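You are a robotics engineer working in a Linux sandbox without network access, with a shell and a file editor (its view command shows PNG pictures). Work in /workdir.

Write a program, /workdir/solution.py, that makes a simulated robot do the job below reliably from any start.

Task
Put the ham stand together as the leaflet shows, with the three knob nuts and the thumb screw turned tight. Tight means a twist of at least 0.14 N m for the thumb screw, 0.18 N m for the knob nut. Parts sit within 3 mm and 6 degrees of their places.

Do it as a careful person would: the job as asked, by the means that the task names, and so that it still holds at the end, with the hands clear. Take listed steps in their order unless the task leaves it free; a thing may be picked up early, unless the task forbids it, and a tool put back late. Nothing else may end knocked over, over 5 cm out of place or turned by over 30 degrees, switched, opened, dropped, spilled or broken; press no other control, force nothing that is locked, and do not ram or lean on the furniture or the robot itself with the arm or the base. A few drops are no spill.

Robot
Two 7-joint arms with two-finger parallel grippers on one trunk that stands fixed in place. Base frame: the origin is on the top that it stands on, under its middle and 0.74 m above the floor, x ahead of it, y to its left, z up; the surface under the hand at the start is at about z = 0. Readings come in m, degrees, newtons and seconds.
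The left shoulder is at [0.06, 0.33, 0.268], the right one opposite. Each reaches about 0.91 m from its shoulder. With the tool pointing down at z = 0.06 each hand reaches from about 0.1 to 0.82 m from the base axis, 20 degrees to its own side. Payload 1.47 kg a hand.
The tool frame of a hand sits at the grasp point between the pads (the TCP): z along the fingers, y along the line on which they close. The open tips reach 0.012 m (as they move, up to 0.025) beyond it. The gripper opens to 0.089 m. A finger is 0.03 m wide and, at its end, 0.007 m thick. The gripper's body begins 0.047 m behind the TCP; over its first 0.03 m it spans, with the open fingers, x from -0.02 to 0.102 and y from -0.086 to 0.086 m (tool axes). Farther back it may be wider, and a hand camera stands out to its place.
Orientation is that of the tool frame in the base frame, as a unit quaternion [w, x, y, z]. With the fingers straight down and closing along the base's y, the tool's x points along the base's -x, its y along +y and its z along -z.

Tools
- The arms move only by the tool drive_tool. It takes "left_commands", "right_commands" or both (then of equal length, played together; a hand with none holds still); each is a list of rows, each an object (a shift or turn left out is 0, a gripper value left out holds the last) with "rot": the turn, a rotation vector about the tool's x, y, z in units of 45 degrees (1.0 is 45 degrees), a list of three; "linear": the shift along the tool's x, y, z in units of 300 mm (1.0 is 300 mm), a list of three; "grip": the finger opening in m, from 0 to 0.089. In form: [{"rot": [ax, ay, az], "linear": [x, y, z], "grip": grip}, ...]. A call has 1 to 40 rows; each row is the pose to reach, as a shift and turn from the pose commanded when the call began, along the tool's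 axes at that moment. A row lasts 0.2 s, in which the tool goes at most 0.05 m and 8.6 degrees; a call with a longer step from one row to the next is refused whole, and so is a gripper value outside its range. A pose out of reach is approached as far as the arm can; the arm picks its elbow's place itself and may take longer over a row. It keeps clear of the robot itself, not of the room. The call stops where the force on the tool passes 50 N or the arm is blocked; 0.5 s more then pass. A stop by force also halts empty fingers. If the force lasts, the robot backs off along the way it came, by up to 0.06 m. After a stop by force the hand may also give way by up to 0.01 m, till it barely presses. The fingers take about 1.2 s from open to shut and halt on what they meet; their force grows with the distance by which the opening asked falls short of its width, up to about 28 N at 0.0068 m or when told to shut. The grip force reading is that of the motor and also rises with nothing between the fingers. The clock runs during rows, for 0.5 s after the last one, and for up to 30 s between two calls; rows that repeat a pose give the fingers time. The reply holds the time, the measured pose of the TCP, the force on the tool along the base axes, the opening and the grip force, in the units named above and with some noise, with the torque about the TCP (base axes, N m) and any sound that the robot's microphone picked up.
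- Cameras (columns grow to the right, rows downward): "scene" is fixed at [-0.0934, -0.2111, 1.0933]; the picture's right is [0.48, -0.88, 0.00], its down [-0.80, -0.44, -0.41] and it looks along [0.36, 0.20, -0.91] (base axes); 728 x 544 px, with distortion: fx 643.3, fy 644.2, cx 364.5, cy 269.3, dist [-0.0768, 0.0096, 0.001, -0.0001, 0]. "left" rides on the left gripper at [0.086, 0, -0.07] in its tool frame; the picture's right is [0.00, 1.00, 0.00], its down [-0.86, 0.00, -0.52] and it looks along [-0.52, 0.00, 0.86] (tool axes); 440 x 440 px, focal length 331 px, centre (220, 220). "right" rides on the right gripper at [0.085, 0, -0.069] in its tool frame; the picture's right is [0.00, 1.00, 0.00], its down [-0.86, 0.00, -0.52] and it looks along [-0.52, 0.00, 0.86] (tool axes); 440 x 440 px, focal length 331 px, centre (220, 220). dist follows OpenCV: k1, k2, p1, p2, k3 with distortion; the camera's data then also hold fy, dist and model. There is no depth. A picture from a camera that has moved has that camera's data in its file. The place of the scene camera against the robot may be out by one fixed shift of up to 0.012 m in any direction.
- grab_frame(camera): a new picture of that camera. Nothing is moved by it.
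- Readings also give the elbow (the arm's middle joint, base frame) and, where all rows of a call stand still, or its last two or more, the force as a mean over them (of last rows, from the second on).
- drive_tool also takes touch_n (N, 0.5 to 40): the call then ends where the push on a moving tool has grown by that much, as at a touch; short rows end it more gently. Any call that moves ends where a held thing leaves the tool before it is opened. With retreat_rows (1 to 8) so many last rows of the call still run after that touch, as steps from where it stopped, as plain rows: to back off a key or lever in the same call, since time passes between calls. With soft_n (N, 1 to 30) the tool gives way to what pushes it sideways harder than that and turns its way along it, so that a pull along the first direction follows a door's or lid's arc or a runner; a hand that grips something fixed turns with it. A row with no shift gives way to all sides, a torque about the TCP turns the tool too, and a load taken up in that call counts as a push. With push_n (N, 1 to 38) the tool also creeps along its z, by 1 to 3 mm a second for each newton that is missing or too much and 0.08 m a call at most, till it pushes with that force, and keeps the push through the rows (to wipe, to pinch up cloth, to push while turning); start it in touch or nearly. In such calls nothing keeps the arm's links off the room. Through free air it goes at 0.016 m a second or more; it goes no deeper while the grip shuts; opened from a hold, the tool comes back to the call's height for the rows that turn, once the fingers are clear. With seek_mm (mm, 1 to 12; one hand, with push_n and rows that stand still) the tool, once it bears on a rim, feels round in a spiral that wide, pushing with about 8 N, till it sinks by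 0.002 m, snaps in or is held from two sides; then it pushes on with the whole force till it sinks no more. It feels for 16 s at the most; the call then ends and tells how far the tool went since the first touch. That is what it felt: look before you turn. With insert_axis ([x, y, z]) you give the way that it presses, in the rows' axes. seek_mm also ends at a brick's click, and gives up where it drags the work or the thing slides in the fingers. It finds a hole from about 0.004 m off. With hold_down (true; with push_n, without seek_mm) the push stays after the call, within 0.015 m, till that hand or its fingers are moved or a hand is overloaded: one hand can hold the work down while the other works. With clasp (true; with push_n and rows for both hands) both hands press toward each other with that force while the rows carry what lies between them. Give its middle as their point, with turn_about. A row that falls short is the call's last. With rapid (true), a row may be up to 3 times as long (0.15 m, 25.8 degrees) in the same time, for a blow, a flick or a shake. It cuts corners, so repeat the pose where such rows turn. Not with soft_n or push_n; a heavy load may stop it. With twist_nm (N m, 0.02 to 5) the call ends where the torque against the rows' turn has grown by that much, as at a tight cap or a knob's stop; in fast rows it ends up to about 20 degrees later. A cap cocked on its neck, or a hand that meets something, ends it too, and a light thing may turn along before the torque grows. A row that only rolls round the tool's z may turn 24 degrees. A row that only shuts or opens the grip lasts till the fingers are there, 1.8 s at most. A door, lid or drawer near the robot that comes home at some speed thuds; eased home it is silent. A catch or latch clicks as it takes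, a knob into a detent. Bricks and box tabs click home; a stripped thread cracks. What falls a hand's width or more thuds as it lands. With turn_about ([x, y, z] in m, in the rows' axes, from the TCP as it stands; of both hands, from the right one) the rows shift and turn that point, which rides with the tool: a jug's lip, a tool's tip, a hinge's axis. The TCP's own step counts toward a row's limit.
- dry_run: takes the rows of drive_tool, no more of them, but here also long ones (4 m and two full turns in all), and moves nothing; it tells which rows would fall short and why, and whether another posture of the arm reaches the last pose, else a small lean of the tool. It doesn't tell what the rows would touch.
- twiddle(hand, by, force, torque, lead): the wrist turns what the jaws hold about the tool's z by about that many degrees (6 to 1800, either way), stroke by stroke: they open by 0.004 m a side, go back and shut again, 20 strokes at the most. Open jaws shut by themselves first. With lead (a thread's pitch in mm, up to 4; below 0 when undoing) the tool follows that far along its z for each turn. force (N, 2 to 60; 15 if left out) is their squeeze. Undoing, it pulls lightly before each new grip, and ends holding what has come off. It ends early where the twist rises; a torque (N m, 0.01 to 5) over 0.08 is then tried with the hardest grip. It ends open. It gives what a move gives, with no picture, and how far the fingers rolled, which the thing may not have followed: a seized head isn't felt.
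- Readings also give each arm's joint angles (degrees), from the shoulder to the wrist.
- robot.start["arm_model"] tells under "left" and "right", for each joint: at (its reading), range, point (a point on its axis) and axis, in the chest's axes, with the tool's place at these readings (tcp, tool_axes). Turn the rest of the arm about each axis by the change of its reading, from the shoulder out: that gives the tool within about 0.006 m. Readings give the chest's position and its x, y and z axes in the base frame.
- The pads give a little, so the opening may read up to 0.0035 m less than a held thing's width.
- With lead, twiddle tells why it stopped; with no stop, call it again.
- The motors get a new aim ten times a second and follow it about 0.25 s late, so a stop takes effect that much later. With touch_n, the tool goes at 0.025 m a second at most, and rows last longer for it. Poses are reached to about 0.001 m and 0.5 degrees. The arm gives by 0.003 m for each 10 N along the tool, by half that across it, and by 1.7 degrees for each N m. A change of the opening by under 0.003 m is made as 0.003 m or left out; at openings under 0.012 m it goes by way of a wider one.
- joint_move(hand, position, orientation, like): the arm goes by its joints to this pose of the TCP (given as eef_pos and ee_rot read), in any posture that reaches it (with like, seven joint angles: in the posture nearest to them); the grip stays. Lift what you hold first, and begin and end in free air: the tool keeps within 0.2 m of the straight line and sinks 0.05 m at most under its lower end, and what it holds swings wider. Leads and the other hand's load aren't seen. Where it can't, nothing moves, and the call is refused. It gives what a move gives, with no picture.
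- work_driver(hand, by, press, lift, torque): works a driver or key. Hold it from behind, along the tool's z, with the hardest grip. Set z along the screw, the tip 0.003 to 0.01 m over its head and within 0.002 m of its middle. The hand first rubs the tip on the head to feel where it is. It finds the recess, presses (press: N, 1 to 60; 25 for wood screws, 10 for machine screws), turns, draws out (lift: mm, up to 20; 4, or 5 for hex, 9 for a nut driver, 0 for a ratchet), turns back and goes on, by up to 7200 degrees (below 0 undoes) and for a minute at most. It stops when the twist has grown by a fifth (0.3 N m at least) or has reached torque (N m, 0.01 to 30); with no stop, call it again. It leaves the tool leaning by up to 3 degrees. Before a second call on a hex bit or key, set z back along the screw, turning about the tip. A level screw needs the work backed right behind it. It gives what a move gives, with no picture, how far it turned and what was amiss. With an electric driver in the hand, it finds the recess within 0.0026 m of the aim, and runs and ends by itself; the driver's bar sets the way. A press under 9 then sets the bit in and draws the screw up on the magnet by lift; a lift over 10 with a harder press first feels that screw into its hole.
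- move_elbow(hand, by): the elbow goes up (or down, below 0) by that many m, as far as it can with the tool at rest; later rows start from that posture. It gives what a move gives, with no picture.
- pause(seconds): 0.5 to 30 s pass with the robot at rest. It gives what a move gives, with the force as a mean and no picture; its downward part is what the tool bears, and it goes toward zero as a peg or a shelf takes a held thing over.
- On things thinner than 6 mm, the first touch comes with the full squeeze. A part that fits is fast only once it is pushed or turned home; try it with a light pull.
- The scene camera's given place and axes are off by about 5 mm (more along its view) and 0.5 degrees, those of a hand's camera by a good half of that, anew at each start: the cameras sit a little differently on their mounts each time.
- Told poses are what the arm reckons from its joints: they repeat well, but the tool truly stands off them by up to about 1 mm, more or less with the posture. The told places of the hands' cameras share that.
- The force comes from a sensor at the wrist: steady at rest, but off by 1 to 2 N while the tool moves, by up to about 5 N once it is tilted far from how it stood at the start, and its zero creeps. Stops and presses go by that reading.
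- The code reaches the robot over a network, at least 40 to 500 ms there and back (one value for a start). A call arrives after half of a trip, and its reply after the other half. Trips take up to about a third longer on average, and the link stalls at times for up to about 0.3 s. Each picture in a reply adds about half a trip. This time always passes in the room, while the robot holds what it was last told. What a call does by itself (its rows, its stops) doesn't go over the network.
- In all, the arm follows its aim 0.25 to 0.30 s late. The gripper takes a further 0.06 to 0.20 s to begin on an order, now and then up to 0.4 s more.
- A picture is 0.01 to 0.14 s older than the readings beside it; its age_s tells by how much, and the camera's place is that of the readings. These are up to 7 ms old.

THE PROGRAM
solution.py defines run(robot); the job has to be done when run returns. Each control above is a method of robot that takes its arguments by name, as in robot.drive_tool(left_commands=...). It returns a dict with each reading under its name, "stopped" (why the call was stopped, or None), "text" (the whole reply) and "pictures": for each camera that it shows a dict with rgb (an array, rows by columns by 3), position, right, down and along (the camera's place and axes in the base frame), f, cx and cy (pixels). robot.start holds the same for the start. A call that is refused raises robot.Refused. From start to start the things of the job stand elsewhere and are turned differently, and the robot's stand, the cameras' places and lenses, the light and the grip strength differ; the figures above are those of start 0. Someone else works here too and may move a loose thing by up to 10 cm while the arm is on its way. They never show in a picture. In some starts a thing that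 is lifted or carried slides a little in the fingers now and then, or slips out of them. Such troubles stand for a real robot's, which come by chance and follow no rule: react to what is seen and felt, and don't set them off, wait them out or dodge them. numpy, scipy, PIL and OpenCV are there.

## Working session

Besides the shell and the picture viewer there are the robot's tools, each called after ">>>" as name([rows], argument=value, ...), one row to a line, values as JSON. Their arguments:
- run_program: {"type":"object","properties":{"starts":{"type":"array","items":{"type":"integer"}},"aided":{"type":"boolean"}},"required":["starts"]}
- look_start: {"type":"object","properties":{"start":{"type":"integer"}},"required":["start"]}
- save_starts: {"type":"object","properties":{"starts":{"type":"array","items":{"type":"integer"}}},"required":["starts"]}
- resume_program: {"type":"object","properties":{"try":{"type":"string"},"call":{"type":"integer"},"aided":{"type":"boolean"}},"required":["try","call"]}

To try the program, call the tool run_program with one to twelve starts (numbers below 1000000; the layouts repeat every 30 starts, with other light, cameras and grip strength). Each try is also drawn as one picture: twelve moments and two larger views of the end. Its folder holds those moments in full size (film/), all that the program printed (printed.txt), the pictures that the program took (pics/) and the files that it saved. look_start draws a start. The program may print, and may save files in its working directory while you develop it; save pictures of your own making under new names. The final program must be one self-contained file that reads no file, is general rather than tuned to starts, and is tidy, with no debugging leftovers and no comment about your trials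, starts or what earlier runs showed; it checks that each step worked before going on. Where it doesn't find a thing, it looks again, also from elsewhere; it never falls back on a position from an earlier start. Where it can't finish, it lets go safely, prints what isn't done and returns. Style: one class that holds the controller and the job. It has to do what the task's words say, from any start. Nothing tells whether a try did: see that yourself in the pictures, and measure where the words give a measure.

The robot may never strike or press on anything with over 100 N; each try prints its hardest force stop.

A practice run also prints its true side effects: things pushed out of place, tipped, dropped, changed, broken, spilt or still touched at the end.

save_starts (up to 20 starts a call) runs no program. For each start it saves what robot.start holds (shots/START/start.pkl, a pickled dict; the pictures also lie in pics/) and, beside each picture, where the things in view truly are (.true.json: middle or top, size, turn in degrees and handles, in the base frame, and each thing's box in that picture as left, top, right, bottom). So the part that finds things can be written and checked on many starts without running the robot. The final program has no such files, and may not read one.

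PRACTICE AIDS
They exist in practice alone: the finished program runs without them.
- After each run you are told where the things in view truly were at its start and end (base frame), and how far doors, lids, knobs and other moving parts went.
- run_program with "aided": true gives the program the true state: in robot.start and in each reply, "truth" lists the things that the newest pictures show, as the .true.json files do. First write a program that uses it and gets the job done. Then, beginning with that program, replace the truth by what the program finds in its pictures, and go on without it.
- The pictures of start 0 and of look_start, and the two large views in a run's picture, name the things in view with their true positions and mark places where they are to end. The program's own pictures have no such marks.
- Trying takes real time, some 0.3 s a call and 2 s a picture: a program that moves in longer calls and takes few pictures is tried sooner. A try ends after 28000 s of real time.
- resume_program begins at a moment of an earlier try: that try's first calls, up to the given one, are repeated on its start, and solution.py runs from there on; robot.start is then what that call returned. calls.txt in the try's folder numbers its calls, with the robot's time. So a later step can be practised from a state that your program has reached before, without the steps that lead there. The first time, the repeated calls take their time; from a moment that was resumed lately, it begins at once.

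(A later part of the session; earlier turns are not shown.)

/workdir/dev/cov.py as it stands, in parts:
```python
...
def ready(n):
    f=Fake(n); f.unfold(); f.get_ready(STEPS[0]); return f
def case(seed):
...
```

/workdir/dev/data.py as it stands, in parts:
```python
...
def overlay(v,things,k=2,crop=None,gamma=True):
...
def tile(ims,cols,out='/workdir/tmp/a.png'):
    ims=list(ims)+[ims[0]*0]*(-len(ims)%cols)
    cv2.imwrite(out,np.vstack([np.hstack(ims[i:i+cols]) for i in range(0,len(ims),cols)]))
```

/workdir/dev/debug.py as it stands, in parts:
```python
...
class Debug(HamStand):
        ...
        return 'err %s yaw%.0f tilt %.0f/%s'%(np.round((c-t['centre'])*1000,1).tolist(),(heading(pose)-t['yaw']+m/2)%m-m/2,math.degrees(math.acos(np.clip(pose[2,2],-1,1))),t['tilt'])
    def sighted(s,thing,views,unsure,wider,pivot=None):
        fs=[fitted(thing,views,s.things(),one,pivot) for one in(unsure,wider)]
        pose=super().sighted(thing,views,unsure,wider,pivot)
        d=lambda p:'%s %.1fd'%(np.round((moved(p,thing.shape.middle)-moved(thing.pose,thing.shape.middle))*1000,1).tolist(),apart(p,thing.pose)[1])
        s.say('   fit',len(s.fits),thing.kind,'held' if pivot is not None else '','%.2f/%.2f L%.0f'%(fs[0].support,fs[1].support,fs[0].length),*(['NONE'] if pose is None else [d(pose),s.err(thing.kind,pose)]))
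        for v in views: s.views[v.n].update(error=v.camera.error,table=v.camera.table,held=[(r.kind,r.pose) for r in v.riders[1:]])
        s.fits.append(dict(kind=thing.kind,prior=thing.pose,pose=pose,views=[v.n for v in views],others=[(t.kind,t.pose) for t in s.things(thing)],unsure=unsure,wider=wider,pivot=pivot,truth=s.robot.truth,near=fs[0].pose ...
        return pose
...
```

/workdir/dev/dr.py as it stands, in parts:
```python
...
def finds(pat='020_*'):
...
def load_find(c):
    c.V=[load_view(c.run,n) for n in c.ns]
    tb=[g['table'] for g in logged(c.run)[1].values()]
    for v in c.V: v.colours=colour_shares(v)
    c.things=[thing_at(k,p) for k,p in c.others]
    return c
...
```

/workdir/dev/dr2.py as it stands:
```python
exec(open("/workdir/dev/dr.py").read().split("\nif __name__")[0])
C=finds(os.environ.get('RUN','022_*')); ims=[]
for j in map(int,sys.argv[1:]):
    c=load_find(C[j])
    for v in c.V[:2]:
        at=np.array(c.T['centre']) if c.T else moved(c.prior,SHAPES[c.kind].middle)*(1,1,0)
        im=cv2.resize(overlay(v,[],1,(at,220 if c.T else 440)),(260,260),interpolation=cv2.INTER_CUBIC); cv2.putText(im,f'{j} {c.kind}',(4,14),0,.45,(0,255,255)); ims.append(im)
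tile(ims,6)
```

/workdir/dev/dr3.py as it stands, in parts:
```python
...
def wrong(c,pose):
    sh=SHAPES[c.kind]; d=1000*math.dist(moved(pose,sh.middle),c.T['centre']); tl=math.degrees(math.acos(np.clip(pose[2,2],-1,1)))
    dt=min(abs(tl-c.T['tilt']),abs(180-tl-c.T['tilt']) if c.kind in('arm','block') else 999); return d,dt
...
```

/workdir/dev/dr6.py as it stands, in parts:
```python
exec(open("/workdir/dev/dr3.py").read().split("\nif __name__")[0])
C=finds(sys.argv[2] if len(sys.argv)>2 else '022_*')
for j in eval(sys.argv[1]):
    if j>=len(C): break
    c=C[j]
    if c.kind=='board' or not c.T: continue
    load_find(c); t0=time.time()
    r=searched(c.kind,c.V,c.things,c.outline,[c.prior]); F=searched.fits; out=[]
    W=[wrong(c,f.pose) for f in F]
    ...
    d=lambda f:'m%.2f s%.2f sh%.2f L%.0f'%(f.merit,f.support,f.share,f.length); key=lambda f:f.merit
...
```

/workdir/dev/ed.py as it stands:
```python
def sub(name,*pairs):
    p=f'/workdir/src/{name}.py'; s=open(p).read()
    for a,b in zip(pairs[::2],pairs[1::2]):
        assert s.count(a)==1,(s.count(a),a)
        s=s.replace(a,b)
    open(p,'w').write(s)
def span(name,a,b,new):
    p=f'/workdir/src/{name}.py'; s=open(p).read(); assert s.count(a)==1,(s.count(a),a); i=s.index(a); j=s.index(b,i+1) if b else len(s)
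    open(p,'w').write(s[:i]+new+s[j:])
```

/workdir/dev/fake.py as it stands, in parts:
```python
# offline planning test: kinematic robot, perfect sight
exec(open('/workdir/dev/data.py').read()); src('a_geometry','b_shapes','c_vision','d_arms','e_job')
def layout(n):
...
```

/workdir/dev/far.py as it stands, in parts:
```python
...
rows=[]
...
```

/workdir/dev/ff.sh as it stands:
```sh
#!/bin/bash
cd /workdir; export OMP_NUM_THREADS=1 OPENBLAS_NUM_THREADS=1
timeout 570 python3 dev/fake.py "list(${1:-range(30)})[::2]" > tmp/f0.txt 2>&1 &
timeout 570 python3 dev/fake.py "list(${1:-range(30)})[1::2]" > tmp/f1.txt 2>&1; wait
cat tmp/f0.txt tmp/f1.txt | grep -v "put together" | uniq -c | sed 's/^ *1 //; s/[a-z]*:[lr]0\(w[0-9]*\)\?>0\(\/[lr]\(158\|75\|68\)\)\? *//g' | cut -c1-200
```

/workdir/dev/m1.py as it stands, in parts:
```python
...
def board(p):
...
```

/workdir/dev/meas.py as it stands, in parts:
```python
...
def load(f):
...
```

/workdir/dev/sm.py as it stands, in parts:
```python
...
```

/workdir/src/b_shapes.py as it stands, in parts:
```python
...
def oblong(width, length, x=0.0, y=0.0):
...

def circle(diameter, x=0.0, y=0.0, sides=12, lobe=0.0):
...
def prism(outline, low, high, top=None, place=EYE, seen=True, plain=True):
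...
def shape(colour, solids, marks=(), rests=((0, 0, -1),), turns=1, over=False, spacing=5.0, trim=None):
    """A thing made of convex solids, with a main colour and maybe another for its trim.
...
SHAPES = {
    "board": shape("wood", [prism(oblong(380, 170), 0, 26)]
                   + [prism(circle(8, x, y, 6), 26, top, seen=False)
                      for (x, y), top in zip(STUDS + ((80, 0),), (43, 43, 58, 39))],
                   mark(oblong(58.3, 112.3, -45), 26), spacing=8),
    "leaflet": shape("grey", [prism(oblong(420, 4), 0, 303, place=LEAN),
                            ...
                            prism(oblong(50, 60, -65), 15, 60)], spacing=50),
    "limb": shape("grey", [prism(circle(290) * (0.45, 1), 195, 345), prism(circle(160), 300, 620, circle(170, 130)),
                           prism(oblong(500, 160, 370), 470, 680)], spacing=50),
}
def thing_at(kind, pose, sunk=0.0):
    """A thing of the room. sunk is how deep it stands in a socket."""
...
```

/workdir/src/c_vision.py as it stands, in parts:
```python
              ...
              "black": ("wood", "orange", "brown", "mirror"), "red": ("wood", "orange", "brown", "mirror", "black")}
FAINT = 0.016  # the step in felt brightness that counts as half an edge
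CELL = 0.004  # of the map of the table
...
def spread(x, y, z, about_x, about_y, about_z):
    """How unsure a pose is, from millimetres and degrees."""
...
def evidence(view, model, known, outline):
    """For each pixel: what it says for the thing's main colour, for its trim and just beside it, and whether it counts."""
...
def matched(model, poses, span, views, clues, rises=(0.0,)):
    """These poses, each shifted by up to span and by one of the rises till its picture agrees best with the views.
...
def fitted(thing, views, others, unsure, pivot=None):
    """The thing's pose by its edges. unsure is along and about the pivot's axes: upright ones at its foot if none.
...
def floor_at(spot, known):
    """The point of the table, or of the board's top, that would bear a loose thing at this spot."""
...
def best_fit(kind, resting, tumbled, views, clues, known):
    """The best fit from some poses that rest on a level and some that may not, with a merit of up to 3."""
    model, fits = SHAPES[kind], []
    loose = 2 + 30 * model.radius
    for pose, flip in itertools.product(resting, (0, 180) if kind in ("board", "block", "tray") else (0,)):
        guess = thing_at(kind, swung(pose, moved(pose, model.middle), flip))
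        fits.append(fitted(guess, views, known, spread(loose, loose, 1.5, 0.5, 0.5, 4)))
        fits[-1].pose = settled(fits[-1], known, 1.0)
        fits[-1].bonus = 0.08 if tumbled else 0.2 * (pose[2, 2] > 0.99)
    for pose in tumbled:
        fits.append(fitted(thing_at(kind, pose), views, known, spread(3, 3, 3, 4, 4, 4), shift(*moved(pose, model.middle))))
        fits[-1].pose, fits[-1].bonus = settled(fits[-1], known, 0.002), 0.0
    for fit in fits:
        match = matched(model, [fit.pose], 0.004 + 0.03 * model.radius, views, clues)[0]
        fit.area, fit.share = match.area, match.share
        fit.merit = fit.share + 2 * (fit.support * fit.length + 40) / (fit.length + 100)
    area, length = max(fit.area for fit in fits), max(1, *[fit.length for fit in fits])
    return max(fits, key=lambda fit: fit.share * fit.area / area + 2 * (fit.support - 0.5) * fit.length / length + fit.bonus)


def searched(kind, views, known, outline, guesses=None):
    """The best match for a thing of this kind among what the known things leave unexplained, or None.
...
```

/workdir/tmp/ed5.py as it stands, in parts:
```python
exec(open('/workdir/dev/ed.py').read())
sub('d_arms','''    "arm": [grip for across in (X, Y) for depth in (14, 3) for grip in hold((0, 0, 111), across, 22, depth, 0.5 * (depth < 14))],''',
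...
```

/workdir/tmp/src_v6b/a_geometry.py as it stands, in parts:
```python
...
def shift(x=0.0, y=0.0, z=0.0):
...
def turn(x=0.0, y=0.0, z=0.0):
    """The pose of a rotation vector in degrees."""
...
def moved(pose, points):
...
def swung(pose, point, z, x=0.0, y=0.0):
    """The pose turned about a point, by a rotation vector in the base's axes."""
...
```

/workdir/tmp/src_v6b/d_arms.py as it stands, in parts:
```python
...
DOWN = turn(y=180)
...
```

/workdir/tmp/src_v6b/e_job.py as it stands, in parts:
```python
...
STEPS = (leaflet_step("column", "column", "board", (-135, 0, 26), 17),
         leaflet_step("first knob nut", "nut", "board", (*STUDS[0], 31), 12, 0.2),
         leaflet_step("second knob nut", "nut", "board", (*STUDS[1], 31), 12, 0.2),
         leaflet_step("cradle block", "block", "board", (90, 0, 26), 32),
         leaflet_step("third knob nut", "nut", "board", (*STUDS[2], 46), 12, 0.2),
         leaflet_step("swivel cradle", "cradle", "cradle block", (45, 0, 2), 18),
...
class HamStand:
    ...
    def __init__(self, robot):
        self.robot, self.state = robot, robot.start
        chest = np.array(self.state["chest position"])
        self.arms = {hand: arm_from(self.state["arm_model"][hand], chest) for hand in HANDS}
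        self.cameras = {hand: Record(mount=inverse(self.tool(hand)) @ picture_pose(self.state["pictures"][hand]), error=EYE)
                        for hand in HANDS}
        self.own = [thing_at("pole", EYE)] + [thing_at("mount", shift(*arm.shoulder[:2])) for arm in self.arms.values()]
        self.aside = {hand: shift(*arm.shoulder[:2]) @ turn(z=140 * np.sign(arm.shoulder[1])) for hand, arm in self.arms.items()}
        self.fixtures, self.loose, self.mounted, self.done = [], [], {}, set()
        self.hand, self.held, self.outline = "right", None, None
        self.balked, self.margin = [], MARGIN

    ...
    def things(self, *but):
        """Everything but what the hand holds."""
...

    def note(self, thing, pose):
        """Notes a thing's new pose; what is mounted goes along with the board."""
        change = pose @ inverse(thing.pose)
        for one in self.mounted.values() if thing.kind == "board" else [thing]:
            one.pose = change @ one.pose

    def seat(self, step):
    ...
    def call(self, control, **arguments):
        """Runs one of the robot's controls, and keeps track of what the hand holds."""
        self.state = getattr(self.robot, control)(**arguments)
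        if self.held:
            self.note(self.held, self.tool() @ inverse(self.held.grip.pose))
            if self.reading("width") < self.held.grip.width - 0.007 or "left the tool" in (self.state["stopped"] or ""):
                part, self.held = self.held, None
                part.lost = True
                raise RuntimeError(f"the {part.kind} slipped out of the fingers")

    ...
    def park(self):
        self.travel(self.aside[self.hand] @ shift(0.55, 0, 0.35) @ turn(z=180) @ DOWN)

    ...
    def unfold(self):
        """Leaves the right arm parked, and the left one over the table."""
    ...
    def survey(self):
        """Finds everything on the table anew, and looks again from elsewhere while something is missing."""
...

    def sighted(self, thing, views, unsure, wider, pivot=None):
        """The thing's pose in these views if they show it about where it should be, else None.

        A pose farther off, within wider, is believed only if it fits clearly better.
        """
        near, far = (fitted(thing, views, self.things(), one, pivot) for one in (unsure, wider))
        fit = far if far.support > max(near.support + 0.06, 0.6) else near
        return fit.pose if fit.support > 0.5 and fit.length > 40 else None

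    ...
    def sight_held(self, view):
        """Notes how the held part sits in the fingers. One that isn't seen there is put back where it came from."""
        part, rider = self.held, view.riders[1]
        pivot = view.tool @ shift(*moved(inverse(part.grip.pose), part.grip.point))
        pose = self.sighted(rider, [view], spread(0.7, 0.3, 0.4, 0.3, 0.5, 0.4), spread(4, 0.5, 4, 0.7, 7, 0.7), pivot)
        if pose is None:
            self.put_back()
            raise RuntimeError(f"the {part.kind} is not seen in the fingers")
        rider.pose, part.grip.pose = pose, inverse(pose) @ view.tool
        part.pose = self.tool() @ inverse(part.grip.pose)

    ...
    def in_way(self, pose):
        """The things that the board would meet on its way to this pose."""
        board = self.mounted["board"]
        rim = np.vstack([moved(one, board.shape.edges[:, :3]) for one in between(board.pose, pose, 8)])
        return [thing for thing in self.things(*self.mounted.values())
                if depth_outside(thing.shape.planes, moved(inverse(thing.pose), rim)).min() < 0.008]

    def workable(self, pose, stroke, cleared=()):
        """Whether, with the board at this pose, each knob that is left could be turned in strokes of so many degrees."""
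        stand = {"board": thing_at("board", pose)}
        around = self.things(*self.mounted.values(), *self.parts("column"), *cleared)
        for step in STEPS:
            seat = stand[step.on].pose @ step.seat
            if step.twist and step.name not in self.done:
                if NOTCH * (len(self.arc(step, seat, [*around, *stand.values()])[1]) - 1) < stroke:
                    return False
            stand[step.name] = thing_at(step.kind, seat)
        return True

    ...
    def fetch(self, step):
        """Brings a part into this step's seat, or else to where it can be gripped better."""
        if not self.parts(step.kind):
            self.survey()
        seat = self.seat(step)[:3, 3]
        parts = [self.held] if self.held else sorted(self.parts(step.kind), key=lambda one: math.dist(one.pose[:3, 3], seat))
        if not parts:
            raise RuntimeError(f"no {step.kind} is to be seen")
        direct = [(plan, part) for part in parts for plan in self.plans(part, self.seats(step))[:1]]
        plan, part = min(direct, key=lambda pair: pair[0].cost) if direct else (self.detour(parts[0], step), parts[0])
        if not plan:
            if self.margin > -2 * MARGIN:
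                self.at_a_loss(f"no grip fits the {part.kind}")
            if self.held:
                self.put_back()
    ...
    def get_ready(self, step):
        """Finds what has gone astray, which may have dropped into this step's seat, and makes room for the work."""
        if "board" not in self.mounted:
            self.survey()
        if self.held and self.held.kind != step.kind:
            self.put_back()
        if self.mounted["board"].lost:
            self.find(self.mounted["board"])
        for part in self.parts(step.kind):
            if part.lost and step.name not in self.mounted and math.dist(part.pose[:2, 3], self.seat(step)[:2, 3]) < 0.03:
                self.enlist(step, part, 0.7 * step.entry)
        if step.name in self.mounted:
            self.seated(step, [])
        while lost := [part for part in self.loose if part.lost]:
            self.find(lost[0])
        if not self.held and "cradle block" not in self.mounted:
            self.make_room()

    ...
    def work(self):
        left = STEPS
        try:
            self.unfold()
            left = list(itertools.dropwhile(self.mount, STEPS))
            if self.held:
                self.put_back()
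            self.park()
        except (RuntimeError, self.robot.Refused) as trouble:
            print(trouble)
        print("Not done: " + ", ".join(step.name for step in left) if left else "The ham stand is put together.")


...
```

```bash
cd /workdir; cat /tmp/bash_jobs.1000/16abce842ff1/stdout; python3 - <<'E'
import json,glob,collections
c=collections.Counter()
for n in range(30):
    S=set()
    for p in glob.glob(f'/workdir/shots/{n}/pics/000_*.true.json'):
        j=json.load(open(p)); j=j if isinstance(j,list) else j['things']
        S|={(t['name'],tuple(t['centre'])) for t in j}
    c[sum(a=='knob nut' for a,_ in S)]+=1
print(c)
E
python3 dev/far.py held 2.5 | cut -c1-150 | tail -70
```

```text
123
4 nut 90 3 6s none - | m1.23 s0.62 sh0.18 L138 d539 t70
58 hoop 96 3 14s BAD - | m1.79 s0.65 sh0.53 L1548 d23 t11
74 nut 180 3 7s BAD m2.46 s0.87 sh0.84 L632 | m2.53 s0.73 sh1.18 L519 d140 t23
75 cradle 54 3 6s none - | m1.55 s0.53 sh0.52 L1009 d89 t110
128 nut 180 3 6s BAD - | m2.21 s0.84 sh0.69 L455 d6 t0
133 arm 25 3 6s none - | m1.20 s0.40 sh0.40 L884 d50 t6
52
Counter({3: 25, 2: 5})
511
FAR  022155 112 arm 0.52 0.67 423 [0.1, -5.0, -2.5] 3.9 err 4.8>4.9 4/176
FAR  020137 74 arm 0.62 0.72 550 [0.1, 4.4, 2.1] 6.3 err 2.5>3.6 97/90
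FAR  022152 105 arm 0.62 0.69 404 [0.6, 1.4, 0.1] 1.4 err 0.8>0.8 178/179
near 022151 112 arm 0.66 0.66 459 [0.4, -0.2, -0.5] 0.2 err 3.7>4.1 180/180
near 022151 114 arm 0.67 0.67 459 [0.0, 0.0, 0.1] 0.1 err 4.8>4.7 180/180
near 020147 84 arm 0.7 0.73 474 [0.0, -0.1, -0.3] 0.1 err 3.6>3.9 1/180
near 022155 115 arm 0.7 0.71 426 [0.1, 0.0, 0.2] 0.1 err 4.3>4.1 0/180
FAR  01894 75 arm 0.71 0.84 648 [-0.0, -1.7, 1.6] 2.6 err 4.5>2.4 3/3
near 020147 81 arm 0.73 0.73 476 [-0.0, -0.3, -0.6] 0.1 err 2.6>3.2 0/180
FAR  01895 91 arm 0.74 0.84 591 [0.1, 1.9, -4.2] 0.2 err 3.2>1.8 0/0
near 020141 62 arm 0.77 0.77 468 [0.1, 0.2, -0.8] 0.3 err 1.9>2.6 1/0
near 01894 69 arm 0.79 0.85 605 [0.0, 1.9, -2.8] 0.2 err 1.4>2.8 1/1
near 01897 73 arm 0.82 0.85 642 [0.0, 1.1, -2.0] 0.3 err 1.4>2.8 1/1
near 020137 77 arm 0.83 0.85 748 [-2.6, 0.0, 0.7] 1.0 err 3.2>3.0 1/178
near 018108 96 arm 0.84 0.84 654 [0.0, 0.2, -0.2] 0.1 err 2.4>2.7 0/0
near 01894 72 arm 0.84 0.85 641 [0.0, -0.0, 0.1] 0.1 err 3.1>3.1 0/0
near 01897 76 arm 0.84 0.84 640 [-0.0, 0.4, -0.5] 0.2 err 2.2>2.8 0/0
near 01894 78 arm 0.86 0.86 662 [0.0, 0.1, -0.0] 0.2 err 3.0>3.1 0/0
near 022152 102 arm 0.88 0.88 750 [-0.2, -0.2, -0.1] 0.2 err 3.7>3.9 90/90
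near 01892 62 arm 0.89 0.89 681 [0.2, -0.3, 0.7] 0.8 err 3.8>3.1 0/0
near 020137 80 arm 0.9 0.91 747 [-0.1, 0.2, 0.1] 0.1 err 3.2>3.1 0/179
near 022157 108 arm 0.9 0.9 752 [-0.9, -0.5, -0.5] 0.2 err 2.0>3.1 90/89
near 020137 83 arm 0.92 0.92 747 [0.0, -0.1, -0.0] 0.1 err 3.0>2.9 0/179
near 020137 86 arm 0.92 0.92 746 [-0.0, 0.1, 0.1] 0.0 err 3.2>3.1 1/179
near 020137 89 arm 0.93 0.93 747 [0.0, -0.1, -0.0] 0.1 err 3.0>3.0 0/179
FAR  022155 54 block 0.56 0.88 1208 [-0.1, -0.1, -6.5] 0.2 err 6.0>0.7 0/0
FAR  01890 32 block 0.59 0.86 1033 [0.1, 0.3, -3.5] 4.7 err 3.1>1.0 5/5
FAR  018108 59 block 0.64 0.9 946 [-0.1, 0.2, -3.2] 4.4 err 2.9>0.4 4/4
FAR  018108 63 block 0.65 0.92 1011 [-0.1, 0.4, -3.0] 3.9 err 3.3>0.6 4/4
FAR  022157 9 column 0.47 0.8 1016 [0.1, -1.9, -0.6] 2.8 err 1.7>1.2 3/2
FAR  01890 2 column 0.52 0.8 1304 [2.0, 0.3, -1.4] 9.9 err 3.1>1.6 10/10
FAR  018119 2 column 0.57 0.86 1210 [2.6, -0.3, 0.9] 8.6 err 4.4>1.7 9/9
FAR  01894 2 column 0.67 0.84 1299 [-0.3, 0.0, -4.3] 0.6 err 3.9>0.6 0/0
FAR  022155 9 column 0.75 0.86 1551 [0.1, 0.2, -4.1] 1.1 err 3.5>0.7 2/1
near 022152 12 column 0.92 0.94 466 [-0.1, -0.2, -1.7] 1.1 err 1.7>3.0 96/94
FAR  01894 61 cradle 0.43 0.84 788 [-0.9, 0.1, -3.5] 5.4 err 2.4>1.6 4/3
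FAR  01895 75 cradle 0.54 0.86 922 [-6.3, 3.4, 0.1] 7.4 err 7.5>0.6 5/5
FAR  01894 53 cradle 0.58 0.88 553 [3.0, -3.0, -0.8] 4.1 err 3.8>1.7 3/3
FAR  018115 87 cradle 0.62 0.87 751 [-0.9, -0.3, -4.6] 2.8 err 3.0>1.9 3/3
FAR  022161 74 cradle 0.66 0.93 521 [1.7, 4.9, -2.7] 3.9 err 4.3>2.7 2/2
near 022154 52 cradle 0.91 0.89 521 [-0.5, -0.5, -0.1] 0.3 err 1.9>2.5 1/0
FAR  01898 106 dish 0.31 0.76 1081 [-0.3, -0.6, -12.4] 2.4 err 14.2>2.0 2/0
FAR  020137 125 dish 0.59 0.67 960 [0.5, -4.8, -3.4] 2.3 err 2.2>4.3 2/0
near 020137 113 dish 0.77 0.78 1017 [0.5, -2.2, -2.0] 1.1 err 0.9>3.5 1/0
near 020137 127 dish 0.78 0.78 970 [0.0, 0.3, -0.1] 0.4 err 4.7>4.6 1/2
near 01891 106 dish 0.83 0.86 983 [-0.1, 0.0, -0.2] 0.3 err 2.5>2.6 0/1
near 020137 115 dish 0.88 0.88 1010 [0.0, -0.4, -0.6] 0.0 err 3.8>4.5 0/1
near 020141 79 hoop 0.73 0.73 1964 [0.0, 0.0, 0.0] 0.1 err 24.4>24.4 0/180
near 020141 76 hoop 0.74 0.75 1964 [-0.1, 0.1, -0.1] 0.6 err 24.8>24.9 1/179
near 020141 82 hoop 0.76 0.76 1965 [-0.1, -0.0, -0.0] 0.3 err 24.2>24.2 1/179
near 020141 88 hoop 0.76 0.76 1963 [-0.0, 0.0, 0.0] 0.0 err 24.9>24.9 1/179
near 020141 85 hoop 0.77 0.77 1964 [0.0, 0.1, -0.0] 0.2 err 24.7>24.7 0/180
near 020141 91 hoop 0.77 0.77 1964 [0.0, -0.1, -0.0] 0.1 err 24.4>24.4 0/179
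near 022157 30 nut 0.71 0.71 305 [0.0, 0.1, 0.2] 0.2 err 7.5>7.2 0/180
near 022174 60 nut 0.72 0.73 526 [0.1, -0.1, 0.0] 0.3 err 6.2>6.2 0/179
near 022157 28 nut 0.73 0.74 527 [-0.2, -0.1, 1.1] 0.2 err 8.5>7.5 0/180
near 022174 77 nut 0.74 0.74 525 [-0.0, -0.0, 0.1] 0.1 err 6.0>5.9 0/180
near 022162 46 nut 0.75 0.75 527 [-0.0, 0.0, -0.0] 0.2 err 6.4>6.4 0/179
near 022174 58 nut 0.76 0.77 526 [-0.0, 0.1, -0.0] 0.5 err 5.5>5.5 1/179
near 022174 75 nut 0.76 0.76 524 [0.0, -0.1, 0.0] 0.2 err 5.8>5.8 1/180
near 020126 31 nut 0.84 0.84 479 [-0.3, 0.1, 0.2] 0.1 err 2.4>2.7 0/1
near 022158 129 screw 0.57 0.62 477 [0.0, 0.2, 0.0] 0.3 err 4.6>4.5 1/0
FAR  022158 119 screw 0.6 0.67 488 [-4.6, -1.3, 0.9] 1.1 err 0.8>4.6 1/1
near 022158 122 screw 0.63 0.62 477 [0.3, 0.1, 0.1] 0.1 err 4.7>5.0 0/1
near 022158 124 screw 0.63 0.64 492 [0.1, 0.0, 0.0] 0.1 err 4.4>4.5 0/1
near 022158 127 screw 0.63 0.64 491 [-0.2, 0.0, 0.0] 0.1 err 4.6>4.5 0/1
```

```bash
cd /workdir; export OMP_NUM_THREADS=1 OPENBLAS_NUM_THREADS=1; python3 dev/far.py x 99 | awk '$6<0.78' | cut -c1-150 | tail -40; python3 dev/dr2.py 4 133 58 75; grep -A12 "find 72 " runs/022_start150/dbg.txt | grep -E "pic|found" 
```

```text
2752
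FAR  022151 111 arm 0.56 0.73 416 [-2.1, -3.6, 1.1] 0.3 err 1.8>3.4 90/90
FAR  022160 107 arm 0.57 0.65 649 [3.3, -0.5, -2.0] 1.1 err 2.7>3.0 1/180
FAR  020138 54 block 0.52 0.69 873 [0.6, 2.0, 7.7] 5.9 err 6.4>2.2 6/16
FAR  022151 31 board 0.53 0.74 999 [0.5, 6.9, -0.1] 0.8 err 6.9>3.0 0/0
FAR  020125 9 board 0.63 0.7 3018 [1.5, -0.5, 1.7] 0.1 err 3.1>2.0 1/0
FAR  022161 120 dish 0.27 0.69 1730 [-2.3, 1.8, -18.0] 2.1 err 38.4>47.5 2/0
FAR  020130 49 dish 0.53 0.66 943 [-1.0, 8.8, -0.1] 5.4 err 22.3>18.4 4/0
FAR  020137 106 dish 0.57 0.76 571 [3.4, -7.3, 10.3] 5.6 err 12.2>4.0 4/0
FAR  020147 105 dish 0.58 0.67 748 [-2.2, -8.1, -3.0] 4.9 err 14.2>9.5 4/8
FAR  020130 58 dish 0.59 0.71 885 [5.2, 10.0, 8.1] 2.9 err 16.2>4.4 2/0
FAR  022157 39 nut 0.44 0.71 550 [0.4, 0.3, -14.3] 1.3 err 7.1>7.3 1/180
FAR  022174 71 nut 0.45 0.72 746 [0.3, 0.6, -14.5] 1.7 err 8.3>6.3 1/180
FAR  022162 41 nut 0.55 0.69 244 [0.1, 1.6, 4.0] 12.6 err 10.5>6.3 8/180
FAR  022174 94 nut 0.69 0.76 364 [0.4, 0.6, -2.0] 1.6 err 0.9>1.4 90/90
314 pic left
316 pic left
320 pic left
323 pic left
```

View /workdir/tmp/a.png

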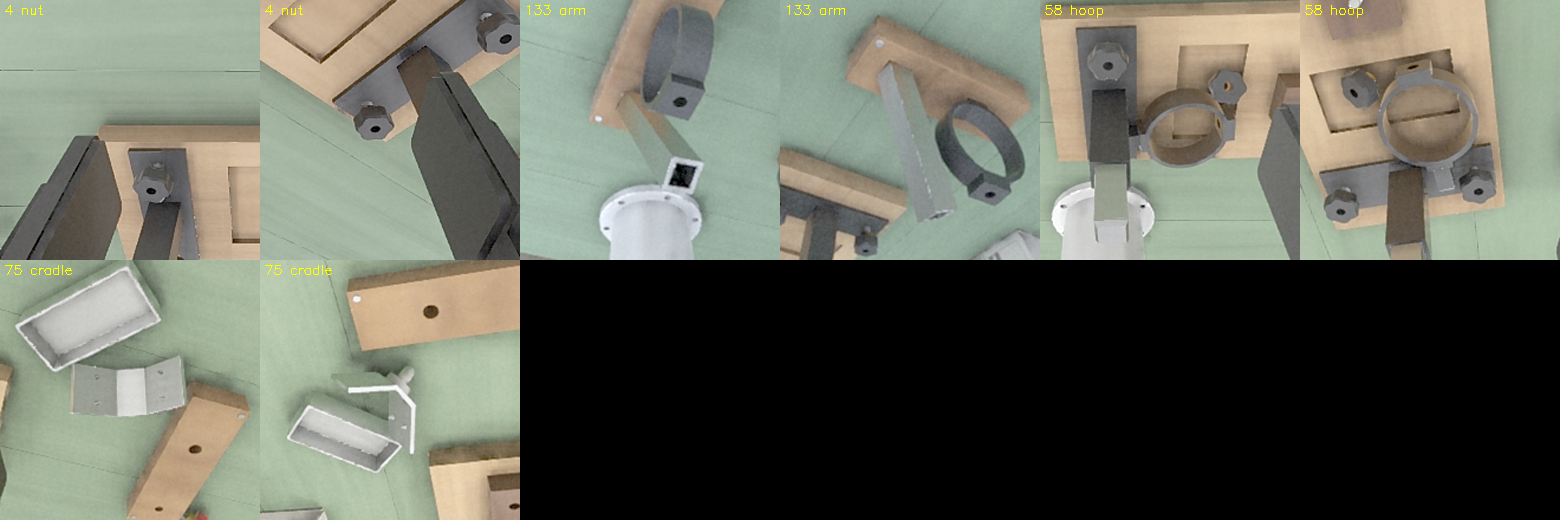

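```bash
cd /workdir; export OMP_NUM_THREADS=1 OPENBLAS_NUM_THREADS=1; python3 dev/dr.py | grep -E " arm | hoop " | cut -c1-100;  python3 dev/sm.py "square arm" 022_start174 | cut -c1-200 | head -70
```

```text
8 150 102 arm 3 OK  ([283, 543, 11], -40.0, 90) 1.0
9 150 103 arm 3 OK  ([238, 590, 11], -40.0, 90) 0.4
22 151 106 arm 3 OK  ([211, -43, 28], -89.0, 73) 0.8
30 152 99 arm 3 OK  ([273, 341, 28], -166.0, 73) 1.2
31 152 116 hoop 3 OK  ([335, 336, 11], -85.0, 90) 23.3
32 152 117 hoop 3 OK  ([375, 326, 11], -70.0, 90) 1.1
33 152 125 hoop 3 OK  ([375, 333, 11], -109.0, 90) 1.3
40 154 84 arm 3 OK  ([225, 588, 11], -105.0, 90) 1.2
41 154 85 arm 3 OK  ([290, 616, 11], -106.0, 90) 1.0
42 154 105 hoop 3 OK  ([141, 79, 11], 37.0, 90) 0.9
56 155 105 arm 3 OK  ([448, 377, 11], 28.0, 90) 0.3
57 155 109 arm 3 OK  ([410, 607, 11], -9.0, 90) 0.7
58 155 129 hoop 3 BAD ([243, 266, 39], 120.0, 96) 
66 157 105 arm 3 OK  ([283, 225, 36], -90.0, 94) 3.3
67 157 111 arm 3 OK  ([462, 112, 11], -150.0, 90) 1.3
68 157 112 arm 3 OK  ([463, 46, 11], -148.0, 90) 0.7
69 157 126 hoop 3 OK  ([319, 323, 82], -133.0, 19) 1.0
76 158 78 arm 3 OK  ([194, 410, 11], 11.0, 90) 0.9
77 158 98 hoop 3 OK  ([329, 222, 83], -91.0, 0) 0.5
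78 158 99 hoop 3 OK  ([329, 283, 23], 90.0, 103) 0.8
89 160 91 arm 3 OK  ([285, 329, 11], -123.0, 90) 0.3
90 160 95 arm 3 OK  ([552, 292, 11], -121.0, 90) 0.6
91 160 98 arm 3 OK  ([572, 323, 11], -77.0, 90) 1.3
92 160 116 hoop 3 OK  ([394, 94, 38], -23.0, 87) 1.1
93 160 117 hoop 3 OK  ([445, 68, 11], 66.0, 90) 0.4
100 161 82 arm 3 OK  ([274, 354, 63], -119.0, 0) 0.6
120 162 109 arm 3 OK  None 
133 174 117 arm 3 OK  ([277, 417, 83], -93.0, 25) 0.5
134 174 118 arm 3 OK  ([319, 479, 11], 5.0, 90) 0.1
135 174 121 arm 3 OK  ([319, 503, 11], 100.0, 90) 1.1
136 174 124 arm 3 OK  ([283, 534, 11], 104.0, 90) 1.0
##### 022_start174
== STEP square arm after call 461
-- grasp arm left lean 0 > 0 w 0.022
462 1058s travel<park r 16  [463.4 -382.6 252.4] y57.7 F [-0.1 0.1 0.1] w 0.0889 0.1 j [-14 -20 126]
463 1062s travel<park r 16  [176.4 -801.8 313.9] y-44.9 F [0.0 -0.1 0.3] w 0.0889 0.1 j [2 -53 102]
464 1064s joint travel<park r 0  [179.1 -804.2 312.2] y-44.7 F [0.0 -0.3 0.6] w 0.0889 0.0 j [2 -22 101]
465 1068s travel<park r 15  [-361.5 -683.7 349.1] y-139.8 F [-0.1 0.1 0.5] w 0.0889 0.1 j [23 -55 77]
466 1070s joint travel<park r 0  [-361.7 -683.3 349.5] y-140.1 F [0.2 0.1 0.5] w 0.0889 0.2 j [15 -4 78]
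467 1074s travel<grasp l 14  [108.0 704.9 332.2] y69.6 F [-0.4 0.1 0.0] w 0.0376 0.0 j [-21 20 120]
468 1078s travel<grasp l 14  [255.5 424.7 205.8] y0.0 F [-0.6 0.1 0.0] w 0.0376 0.0 j [-62 29 160]
469 1079s joint travel<grasp l 0  [255.6 424.2 206.3] y-0.5 F [-0.5 -0.3 -0.1] w 0.0376 0.1 j [-54 0 162]
   fit 115 arm  0.87/0.90 L332 [0.2 0.0 -0.0] 0.1d err [0.3 -0.1 -0.4] yaw-0 tilt 0/0
471 1081s move<grasp l 3  [256.0 425.1 161.5] y-0.5 F [0.0 -0.1 0.3] w 0.0376 0.1 j [-52 0 168]
   fit 116 arm  0.83/0.88 L448 [-0.4 -0.0 -0.1] 0.1d err [-0.0 -0.2 -0.5] yaw-0 tilt 0/0
473 1083s move<grasp l 2  [254.9 424.9 161.2] y0.1 F [-0.3 0.0 -0.1] w 0.0376 0.1 j [-52 0 168]
474 1085s feel<grasp l 9 {touch_n: 6} [255.2 424.9 125.9] y0.1 F [-0.4 0.3 0.0] w 0.0376 0.2 j [-49 -1 173]
475 1087s fingers<grasp l 1  [255.2 425.0 126.0] y-0.2 F [-0.35 0.27 -0.11] w 0.022 28.0 j [-49 0 173]
476 1089s feel<pick l 7 {touch_n: 12} [255.3 425.0 155.7] y-0.2 F [-0.3 0.2 -0.9] w 0.022 28.3 j [-52 0 169]
477 1091s move<pick l 5  [255.4 425.0 206.2] y-0.2 F [0.0 -0.2 0.0] w 0.0103 0.0 j [-55 -1 162] STOP5 the held thing left the tool
!! TROUBLE the arm slipped out of the fingers
== STEP square arm after call 477
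-- find 117 arm [255.0 425.0 84.0]
478 1094s travel<vantage l 6  [401.1 479.0 232.1] y20.0 F [-0.3 -0.1 -0.3] w 0.0889 0.0 j [-19 5 135]
480 1098s travel<vantage l 14  [177.5 559.3 232.7] y120.3 F [-0.3 0.0 -0.1] w 0.0889 0.0 j [-44 0 153]
482 1102s travel<vantage l 13  [296.9 451.9 232.5] y29.7 F [-0.6 0.0 -0.3] w 0.0889 0.0 j [-42 0 152]
483 1106s travel<vantage l 13  [333.8 291.0 232.1] y-59.6 F [-0.1 0.3 -0.4] w 0.0889 0.0 j [-40 2 151]
485 1114s travel<vantage l 13  [44.1 249.0 382.5] y-140.2 F [-0.4 0.1 -0.4] w 0.0889 0.0 j [-76 8 135]
487 1119s travel<vantage l 16  [300.5 246.5 430.1] y-26.1 F [-0.3 0.2 -0.4] w 0.0889 0.0 j [-40 12 116]
488 1123s travel<vantage l 15  [303.5 696.3 382.5] y79.9 F [-0.2 0.0 -0.3] w 0.0889 0.1 j [-7 -16 99]
490 1126s travel<vantage l 12  [-3.6 518.8 380.8] y160.0 F [-0.5 0.4 -0.3] w 0.0889 0.0 j [-56 -16 131]
   found True [277.0 417.0 83.0] err [0.4 -0.1 -0.3] yaw3 tilt 25/25
-- DRAG arm [277.0 417.0 83.0] by [27.0 65.0 0.0]
492 1138s travel l 12  [276.8 417.0 189.1] y80.2 F [-0.7 0.0 0.2] w 0.0 22.8 j [-50 8 162]
493 1142s feel l 34 {touch_n: 3} [277.1 417.4 119.7] y80.3 F [-1.1 0.2 0.3] w 0.0 22.1 j [-43 9 171] STOP16 touch 
494 1146s  l 15 {push_n: 5} [304.5 482.1 120.9] y80.1 F [-0.5 -0.3 -0.3] w 0.0 22.4 j [-27 4 162]
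495 1148s move l 5  [304.0 481.5 219.4] y80.0 F [-0.6 0.2 -0.2] w 0.0 22.6 j [-37 3 151]
-- find 118 arm [253.0 425.0 26.0]
496 1151s travel<vantage l 9  [424.3 469.6 232.2] y19.8 F [-0.8 0.2 -0.4] w 0.0889 0.1 j [-15 0 132]
498 1155s travel<vantage l 14  [198.6 551.8 232.7] y120.1 F [-0.6 0.1 0.1] w 0.0889 0.1 j [-44 -4 152]
500 1159s travel<vantage l 14  [300.1 423.8 233.4] y20.2 F [-0.3 0.6 -0.3] w 0.0889 0.0 j [-44 -4 153]
501 1162s travel<vantage l 14  [303.4 263.3 232.3] y-80.3 F [-0.5 0.5 -0.1] w 0.0889 0.1 j [-46 -5 154]
   found True [319.0 479.0 11.0] err [0.1 0.0 -0.0] yaw-3 tilt 90/90
-- DRAGGED arm [42.0 62.0 -72.0] of [27.0 65.0 0.0]
!! TROUBLE no grip fits the arm
== STEP square arm after call 502
!! TROUBLE no grip fits the arm
== STEP square arm after call 502
-- grasp arm left lean 45 > 45 w 0.022
503 1170s travel<grasp l 14  [438.0 494.3 81.7] y6.8 F [0.7 1.0 -1.9] w 0.0376 0.1 j [38 -19 94]
   fit 119 arm  0.84/0.85 L317 [0.1 0.4 -0.1] 0.1d err [0.2 0.4 -0.1] yaw6 tilt 90/90
505 1172s move<grasp l 3  [407.6 490.2 52.1] y6.8 F [0.3 0.9 -2.0] w 0.0376 0.1 j [36 -19 103]
   fit 120 arm  0.81/0.81 L351 [-0.4 -0.1 0.0] 0.1d err [-0.3 0.4 -0.1] yaw6 tilt 90/90
507 1174s move<grasp l 2  [406.7 489.7 51.1] y7.1 F [0.2 1.3 -1.9] w 0.0376 0.0 j [36 -19 104]
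508 1176s feel<grasp l 8 {touch_n: 6} [383.4 488.7 27.9] y7.5 F [2.2 3.1 0.6] w 0.0376 0.1 j [35 -19 110]
509 1178s fingers<grasp l 1  [382.9 486.7 28.5] y7.2 F [1.42 0.49 3.45] w 0.022 28.0 j [35 -19 110]
510 1179s move<pick l 5  [382.4 487.5 76.7] y7.2 F [0.2 0.6 -1.8] w 0.0117 0.1 j [29 -20 110] STOP5 the held thing left the tool
!! TROUBLE the arm slipped out of the fingers
== STEP square arm after call 510
-- find 121 arm [256.0 472.0 59.0]
511 1182s travel<vantage l 10  [396.6 613.9 232.5] y60.0 F [-0.4 0.4 -0.2] w 0.0889 0.2 j [-6 -32 122]
512 1184s joint travel<vantage l 0  [396.6 614.3 232.2] y60.0 F [-0.1 0.7 0.0] w 0.0889 0.1 j [-6 -3 122]
514 1188s travel<vantage l 14  [437.1 379.3 232.2] y-40.1 F [-0.1 0.6 -0.5] w 0.0889 0.0 j [-18 9 134]
516 1192s travel<vantage l 13  [334.1 516.2 236.1] y49.9 F [-0.6 0.7 -0.7] w 0.0889 0.1 j [-28 6 142]
517 1195s travel<vantage l 13  [198.7 579.4 231.7] y140.2 F [-0.3 0.4 -0.2] w 0.0889 0.1 j [-38 7 149]
   found True [319.0 502.0 11.0] err [0.0 -1.1 0.0] yaw41 tilt 90/90
-- grasp arm left lean 30 > 60 w 0.022
519 1202s travel<grasp l 19  [417.5 518.7 98.8] y9.8 F [0.3 0.9 -1.1] w 0.0376 0.1 j [22 22 112]
   fit 122 arm  0.86/0.90 L381 [0.0 0.4 -0.1] 0.1d err [0.1 -0.7 -0.1] yaw-19 tilt 90/90
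521 1204s move<grasp l 3  [394.6 515.4 61.4] y10.0 F [0.2 1.3 -1.4] w 0.0376 0.0 j [22 21 118]
   fit 123 arm  0.86/0.88 L428 [-0.7 0.0 -0.2] 0.1d err [-0.6 -0.7 -0.2] yaw-3 tilt 90/90
```

```bash
cd /workdir; export OMP_NUM_THREADS=1 OPENBLAS_NUM_THREADS=1; cat > /tmp/e.py <<'E'
exec(open('/workdir/dev/ed.py').read())
sub('c_vision','''FAINT = 0.016''','''# Turns after which a thing looks nearly, but not quite, the same.
REVERSALS = {"board": turn(z=180), "tray": turn(z=180), "block": turn(z=180), "hoop": shift(z=0.139) @ turn(x=180)}
FAINT = 0.016''',
'''    for pose, flip in itertools.product(resting, (0, 180) if kind in ("board", "block", "tray") else (0,)):
        guess = thing_at(kind, swung(pose, moved(pose, model.middle), flip))
        fits.append(fitted(guess, views, known, spread(loose, loose, 1.5, 0.5, 0.5, 4)))
''','''    if kind in REVERSALS:
        resting, tumbled = (poses + [pose @ REVERSALS[kind] for pose in poses[:4]] for poses in (resting, tumbled))
    for pose in resting:
        fits.append(fitted(thing_at(kind, pose), views, known, spread(loose, loose, 1.5, 0.5, 0.5, 4)))
''')
sub('b_shapes','''prism(circle(160), 300, 620, circle(170, 130)),
                           prism(oblong(500, 160, 370), 470, 680)], spacing=50),''','''prism(circle(160), 300, 520, circle(190)),
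                           prism(oblong(540, 200, 160), 500, 900)], spacing=50),''')
sub('e_job','turn(z=140 * np.sign','turn(z=100 * np.sign','shift(0.55, 0, 0.35) @ turn(z=180) @ DOWN','shift(0.31, 0, 0.55) @ turn(z=180) @ DOWN',
'''                part.lost = True
                raise RuntimeError(f"the {part.kind} slipped''','''                part.pose, part.lost = shift(z=part.home[2, 3] - part.pose[2, 3]) @ part.pose, True
                raise RuntimeError(f"the {part.kind} slipped''',
'''        if "board" not in self.mounted:
            self.survey()''','''        if "board" not in self.mounted:
            self.unfold()
            self.survey()''',
'''        left = STEPS
        try:
            self.unfold()
            left = list(itertools.dropwhile(self.mount, STEPS))
            if self.held:''','''        left = list(itertools.dropwhile(self.mount, STEPS))
        try:
            if self.held:''',
'''    def sighted(self, thing, views, unsure, wider, pivot=None):
        """The thing's pose in these views if they show it about where it should be, else None.

        A pose farther off, within wider, is believed only if it fits clearly better.
        """''','''    def sighted(self, thing, views, unsure, wider, pivot=None, doubt=0.6):
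        """The thing's pose in these views if they show it about where it should be, else None.

        A pose farther off, within wider, is believed only if its support is clearly better, and beyond doubt.
        """''','max(near.support + 0.06, 0.6)','max(near.support + 0.06, doubt)',
'spread(4, 0.5, 4, 0.7, 7, 0.7), pivot)','spread(4, 0.5, 4, 0.7, 7, 0.7), pivot, 0.75)',
'''    def note(self, thing, pose):''','''    def aboard(self, parts):
        """Those of these loose parts that have fallen onto the board."""
        return [part for part in parts if floor_at(moved(part.pose, part.shape.middle), self.mounted.values())[2]]

    def note(self, thing, pose):''',
'''for thing in self.things(*self.mounted.values())
                if depth''','''for thing in self.things(*self.mounted.values(), *self.aboard(self.loose))
                if depth''',
'''self.things(*self.mounted.values(), *self.parts("column"), *cleared)''','''self.things(*self.mounted.values(), *self.aboard(self.loose), *self.parts("column"), *cleared)''',
'''        seat = self.seat(step)[:3, 3]
        parts = [self.held] if self.held else sorted(self.parts(step.kind), key=lambda one: math.dist(one.pose[:3, 3], seat))
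''','''        parts = sorted(self.parts(step.kind), key=lambda one: math.dist(one.pose[:3, 3], self.seat(step)[:3, 3]))
        parts = [self.held] if self.held else self.aboard(parts) or parts
''')
E
python3 /tmp/e.py; sed -i 's/def sighted(s,thing,views,unsure,wider,pivot=None):/def sighted(s,thing,views,unsure,wider,pivot=None,doubt=.6):/; s/pose=super().sighted(thing,views,unsure,wider,pivot)/pose=super().sighted(thing,views,unsure,wider,pivot,doubt)/' dev/debug.py; sed -i 's/f.unfold(); f.get_ready/f.get_ready/' dev/cov.py;  python3 dev/dr6.py "[58,31,42,69,77,78,92]"; bash dev/ff.sh
```

```text
58 hoop 96 3 14s BAD - | m1.79 s0.65 sh0.53 L1548 d23 t11
31 hoop 90 3 13s OK  m2.26 s0.80 sh0.70 L1546 | m1.54 s0.73 sh0.32 L176 d444 t22
42 hoop 90 3 14s OK  m2.32 s0.78 sh0.79 L1560 | m0.44 s0.39 sh-0.34 L915 d299 t89
69 hoop 19 3 13s OK  m2.07 s0.68 sh0.74 L1863 | m0.80 s0.00 sh0.00 L0 d167 t18
77 hoop 0 3 15s OK  m2.25 s0.83 sh0.64 L1597 | m0.80 s0.00 sh0.00 L0 d283 t89
78 hoop 103 3 16s OK  m2.09 s0.77 sh0.58 L1453 | m1.10 s0.79 sh0.19 L17 d374 t28
92 hoop 87 3 8s OK  m1.99 s0.72 sh0.59 L1385 | m0.11 s0.27 sh-0.46 L978 d221 t91
0 753s cpu11 col:l30>30 
2 746s cpu10 cra:r45w4>61 
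4 774s cpu10 cra:r45w4>table0 
6 850s cpu15 blo:r0>table0 dis:r0w2>table0 scr:r0>table0 boa:r0(180,0) 
8 755s cpu12 scr:r48>15/r158 
10 741s cpu12 scr:r30>30/r158 
12 759s cpu12 boa:r0(30,0) scr:l15>15/l158 
14 742s cpu13 boa:r0(30,0) col:l15>15 scr:l15>15/l158 
16 721s cpu10 
18 798s cpu14 blo:r0>table0 dis:r0w56>table0 boa:r0(80,0) col:l15>15 
20 768s cpu11 boa:r0(30,0) 
22 715s cpu11 
24 723s cpu10 col:r15>15 cra:r22w44>30 
26 735s cpu11 nut:r15>15/r158 scr:l15>15/l158 
28 708s cpu9 nut:l30>30/l158 scr:l30>30/l158 
1 773s cpu15 boa:r15(40,0) blo:r30>30 nut:l15>15/l158 cra:r15w44>15 
3 757s cpu11 cra:r15w44>15 
5 773s cpu12 boa:r0(110,0) 
7 751s cpu15 boa:r0(40,0) col:l30>30 nut:l45>45/r75 /l60 
11 785s cpu12 col:r15>15 cra:r30w4>table52 cra:r22w44>30 scr:l30>30/l158 
13 747s cpu12 col:l15>15 /r45 /r60 
15 780s cpu13 blo:r0>table0 boa:r0(70,0) col:l30>30 
23 731s cpu12 col:l30>30 /l60 blo:l15>15 nut:l15>15/l158 cra:r15w44>15 arm:l15>15 
25 791s cpu12 blo:r0>table0 boa:r0(160,0) col:l15>15 
27 825s cpu13 blo:l0>table0 nut:l0>table0 boa:r0(110,0) col:l15>15 nut:r15>15/r158 scr:l15>15/l158 
29 740s cpu10 col:l30>30 /l60 cra:r15w44>15 scr:l15>15/l158 
```

```bash
cd /workdir; export OMP_NUM_THREADS=1 OPENBLAS_NUM_THREADS=1; cat > /tmp/t.py <<'E'
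exec(open("/workdir/dev/dr3.py").read().split("\nif __name__")[0])
c=load_find(finds('022_*')[58]); r=searched(c.kind,c.V,c.things,c.outline,[c.prior]); ims=[]
clues=[evidence(v,SHAPES['hoop'],c.things,c.outline) for v in c.V]
r2=best_fit('hoop',[],[r.pose@REVERSALS['hoop']],c.V,clues,c.things)
f=fitted(thing_at('hoop',r.pose@REVERSALS['hoop']),c.V,c.things,spread(3,3,3,4,4,4),shift(*moved(r.pose,r.shape.middle))); m=matched(f.shape,[f.pose],.005,c.V,clues)[0]
print(r.support,r.length,r.share,r.area,wrong(c,r.pose)); print(f.support,f.length,m.share,m.area,wrong(c,f.pose)); print(r2.support,r2.length,r2.share,wrong(c,r2.pose))
for t in(r,f):
    for v in c.V: ims.append(overlay(v,[t],2,(np.array(c.T['centre']),220)))
tile(ims,3)
E
python3 /tmp/t.py
```

```text
0.6471623579094469 1547.6889823217439 0.5267171 1772.0068 (22.838615211118526, 11.12882427435703)
0.6593915367305689 1519.4658648426362 0.31683367 1704.1143 (9.457040624234137, 0.3847308472356161)
0.6564423516157645 1521.9121337514334 0.55113465 (22.802389697170916, 11.802582748121978)
```

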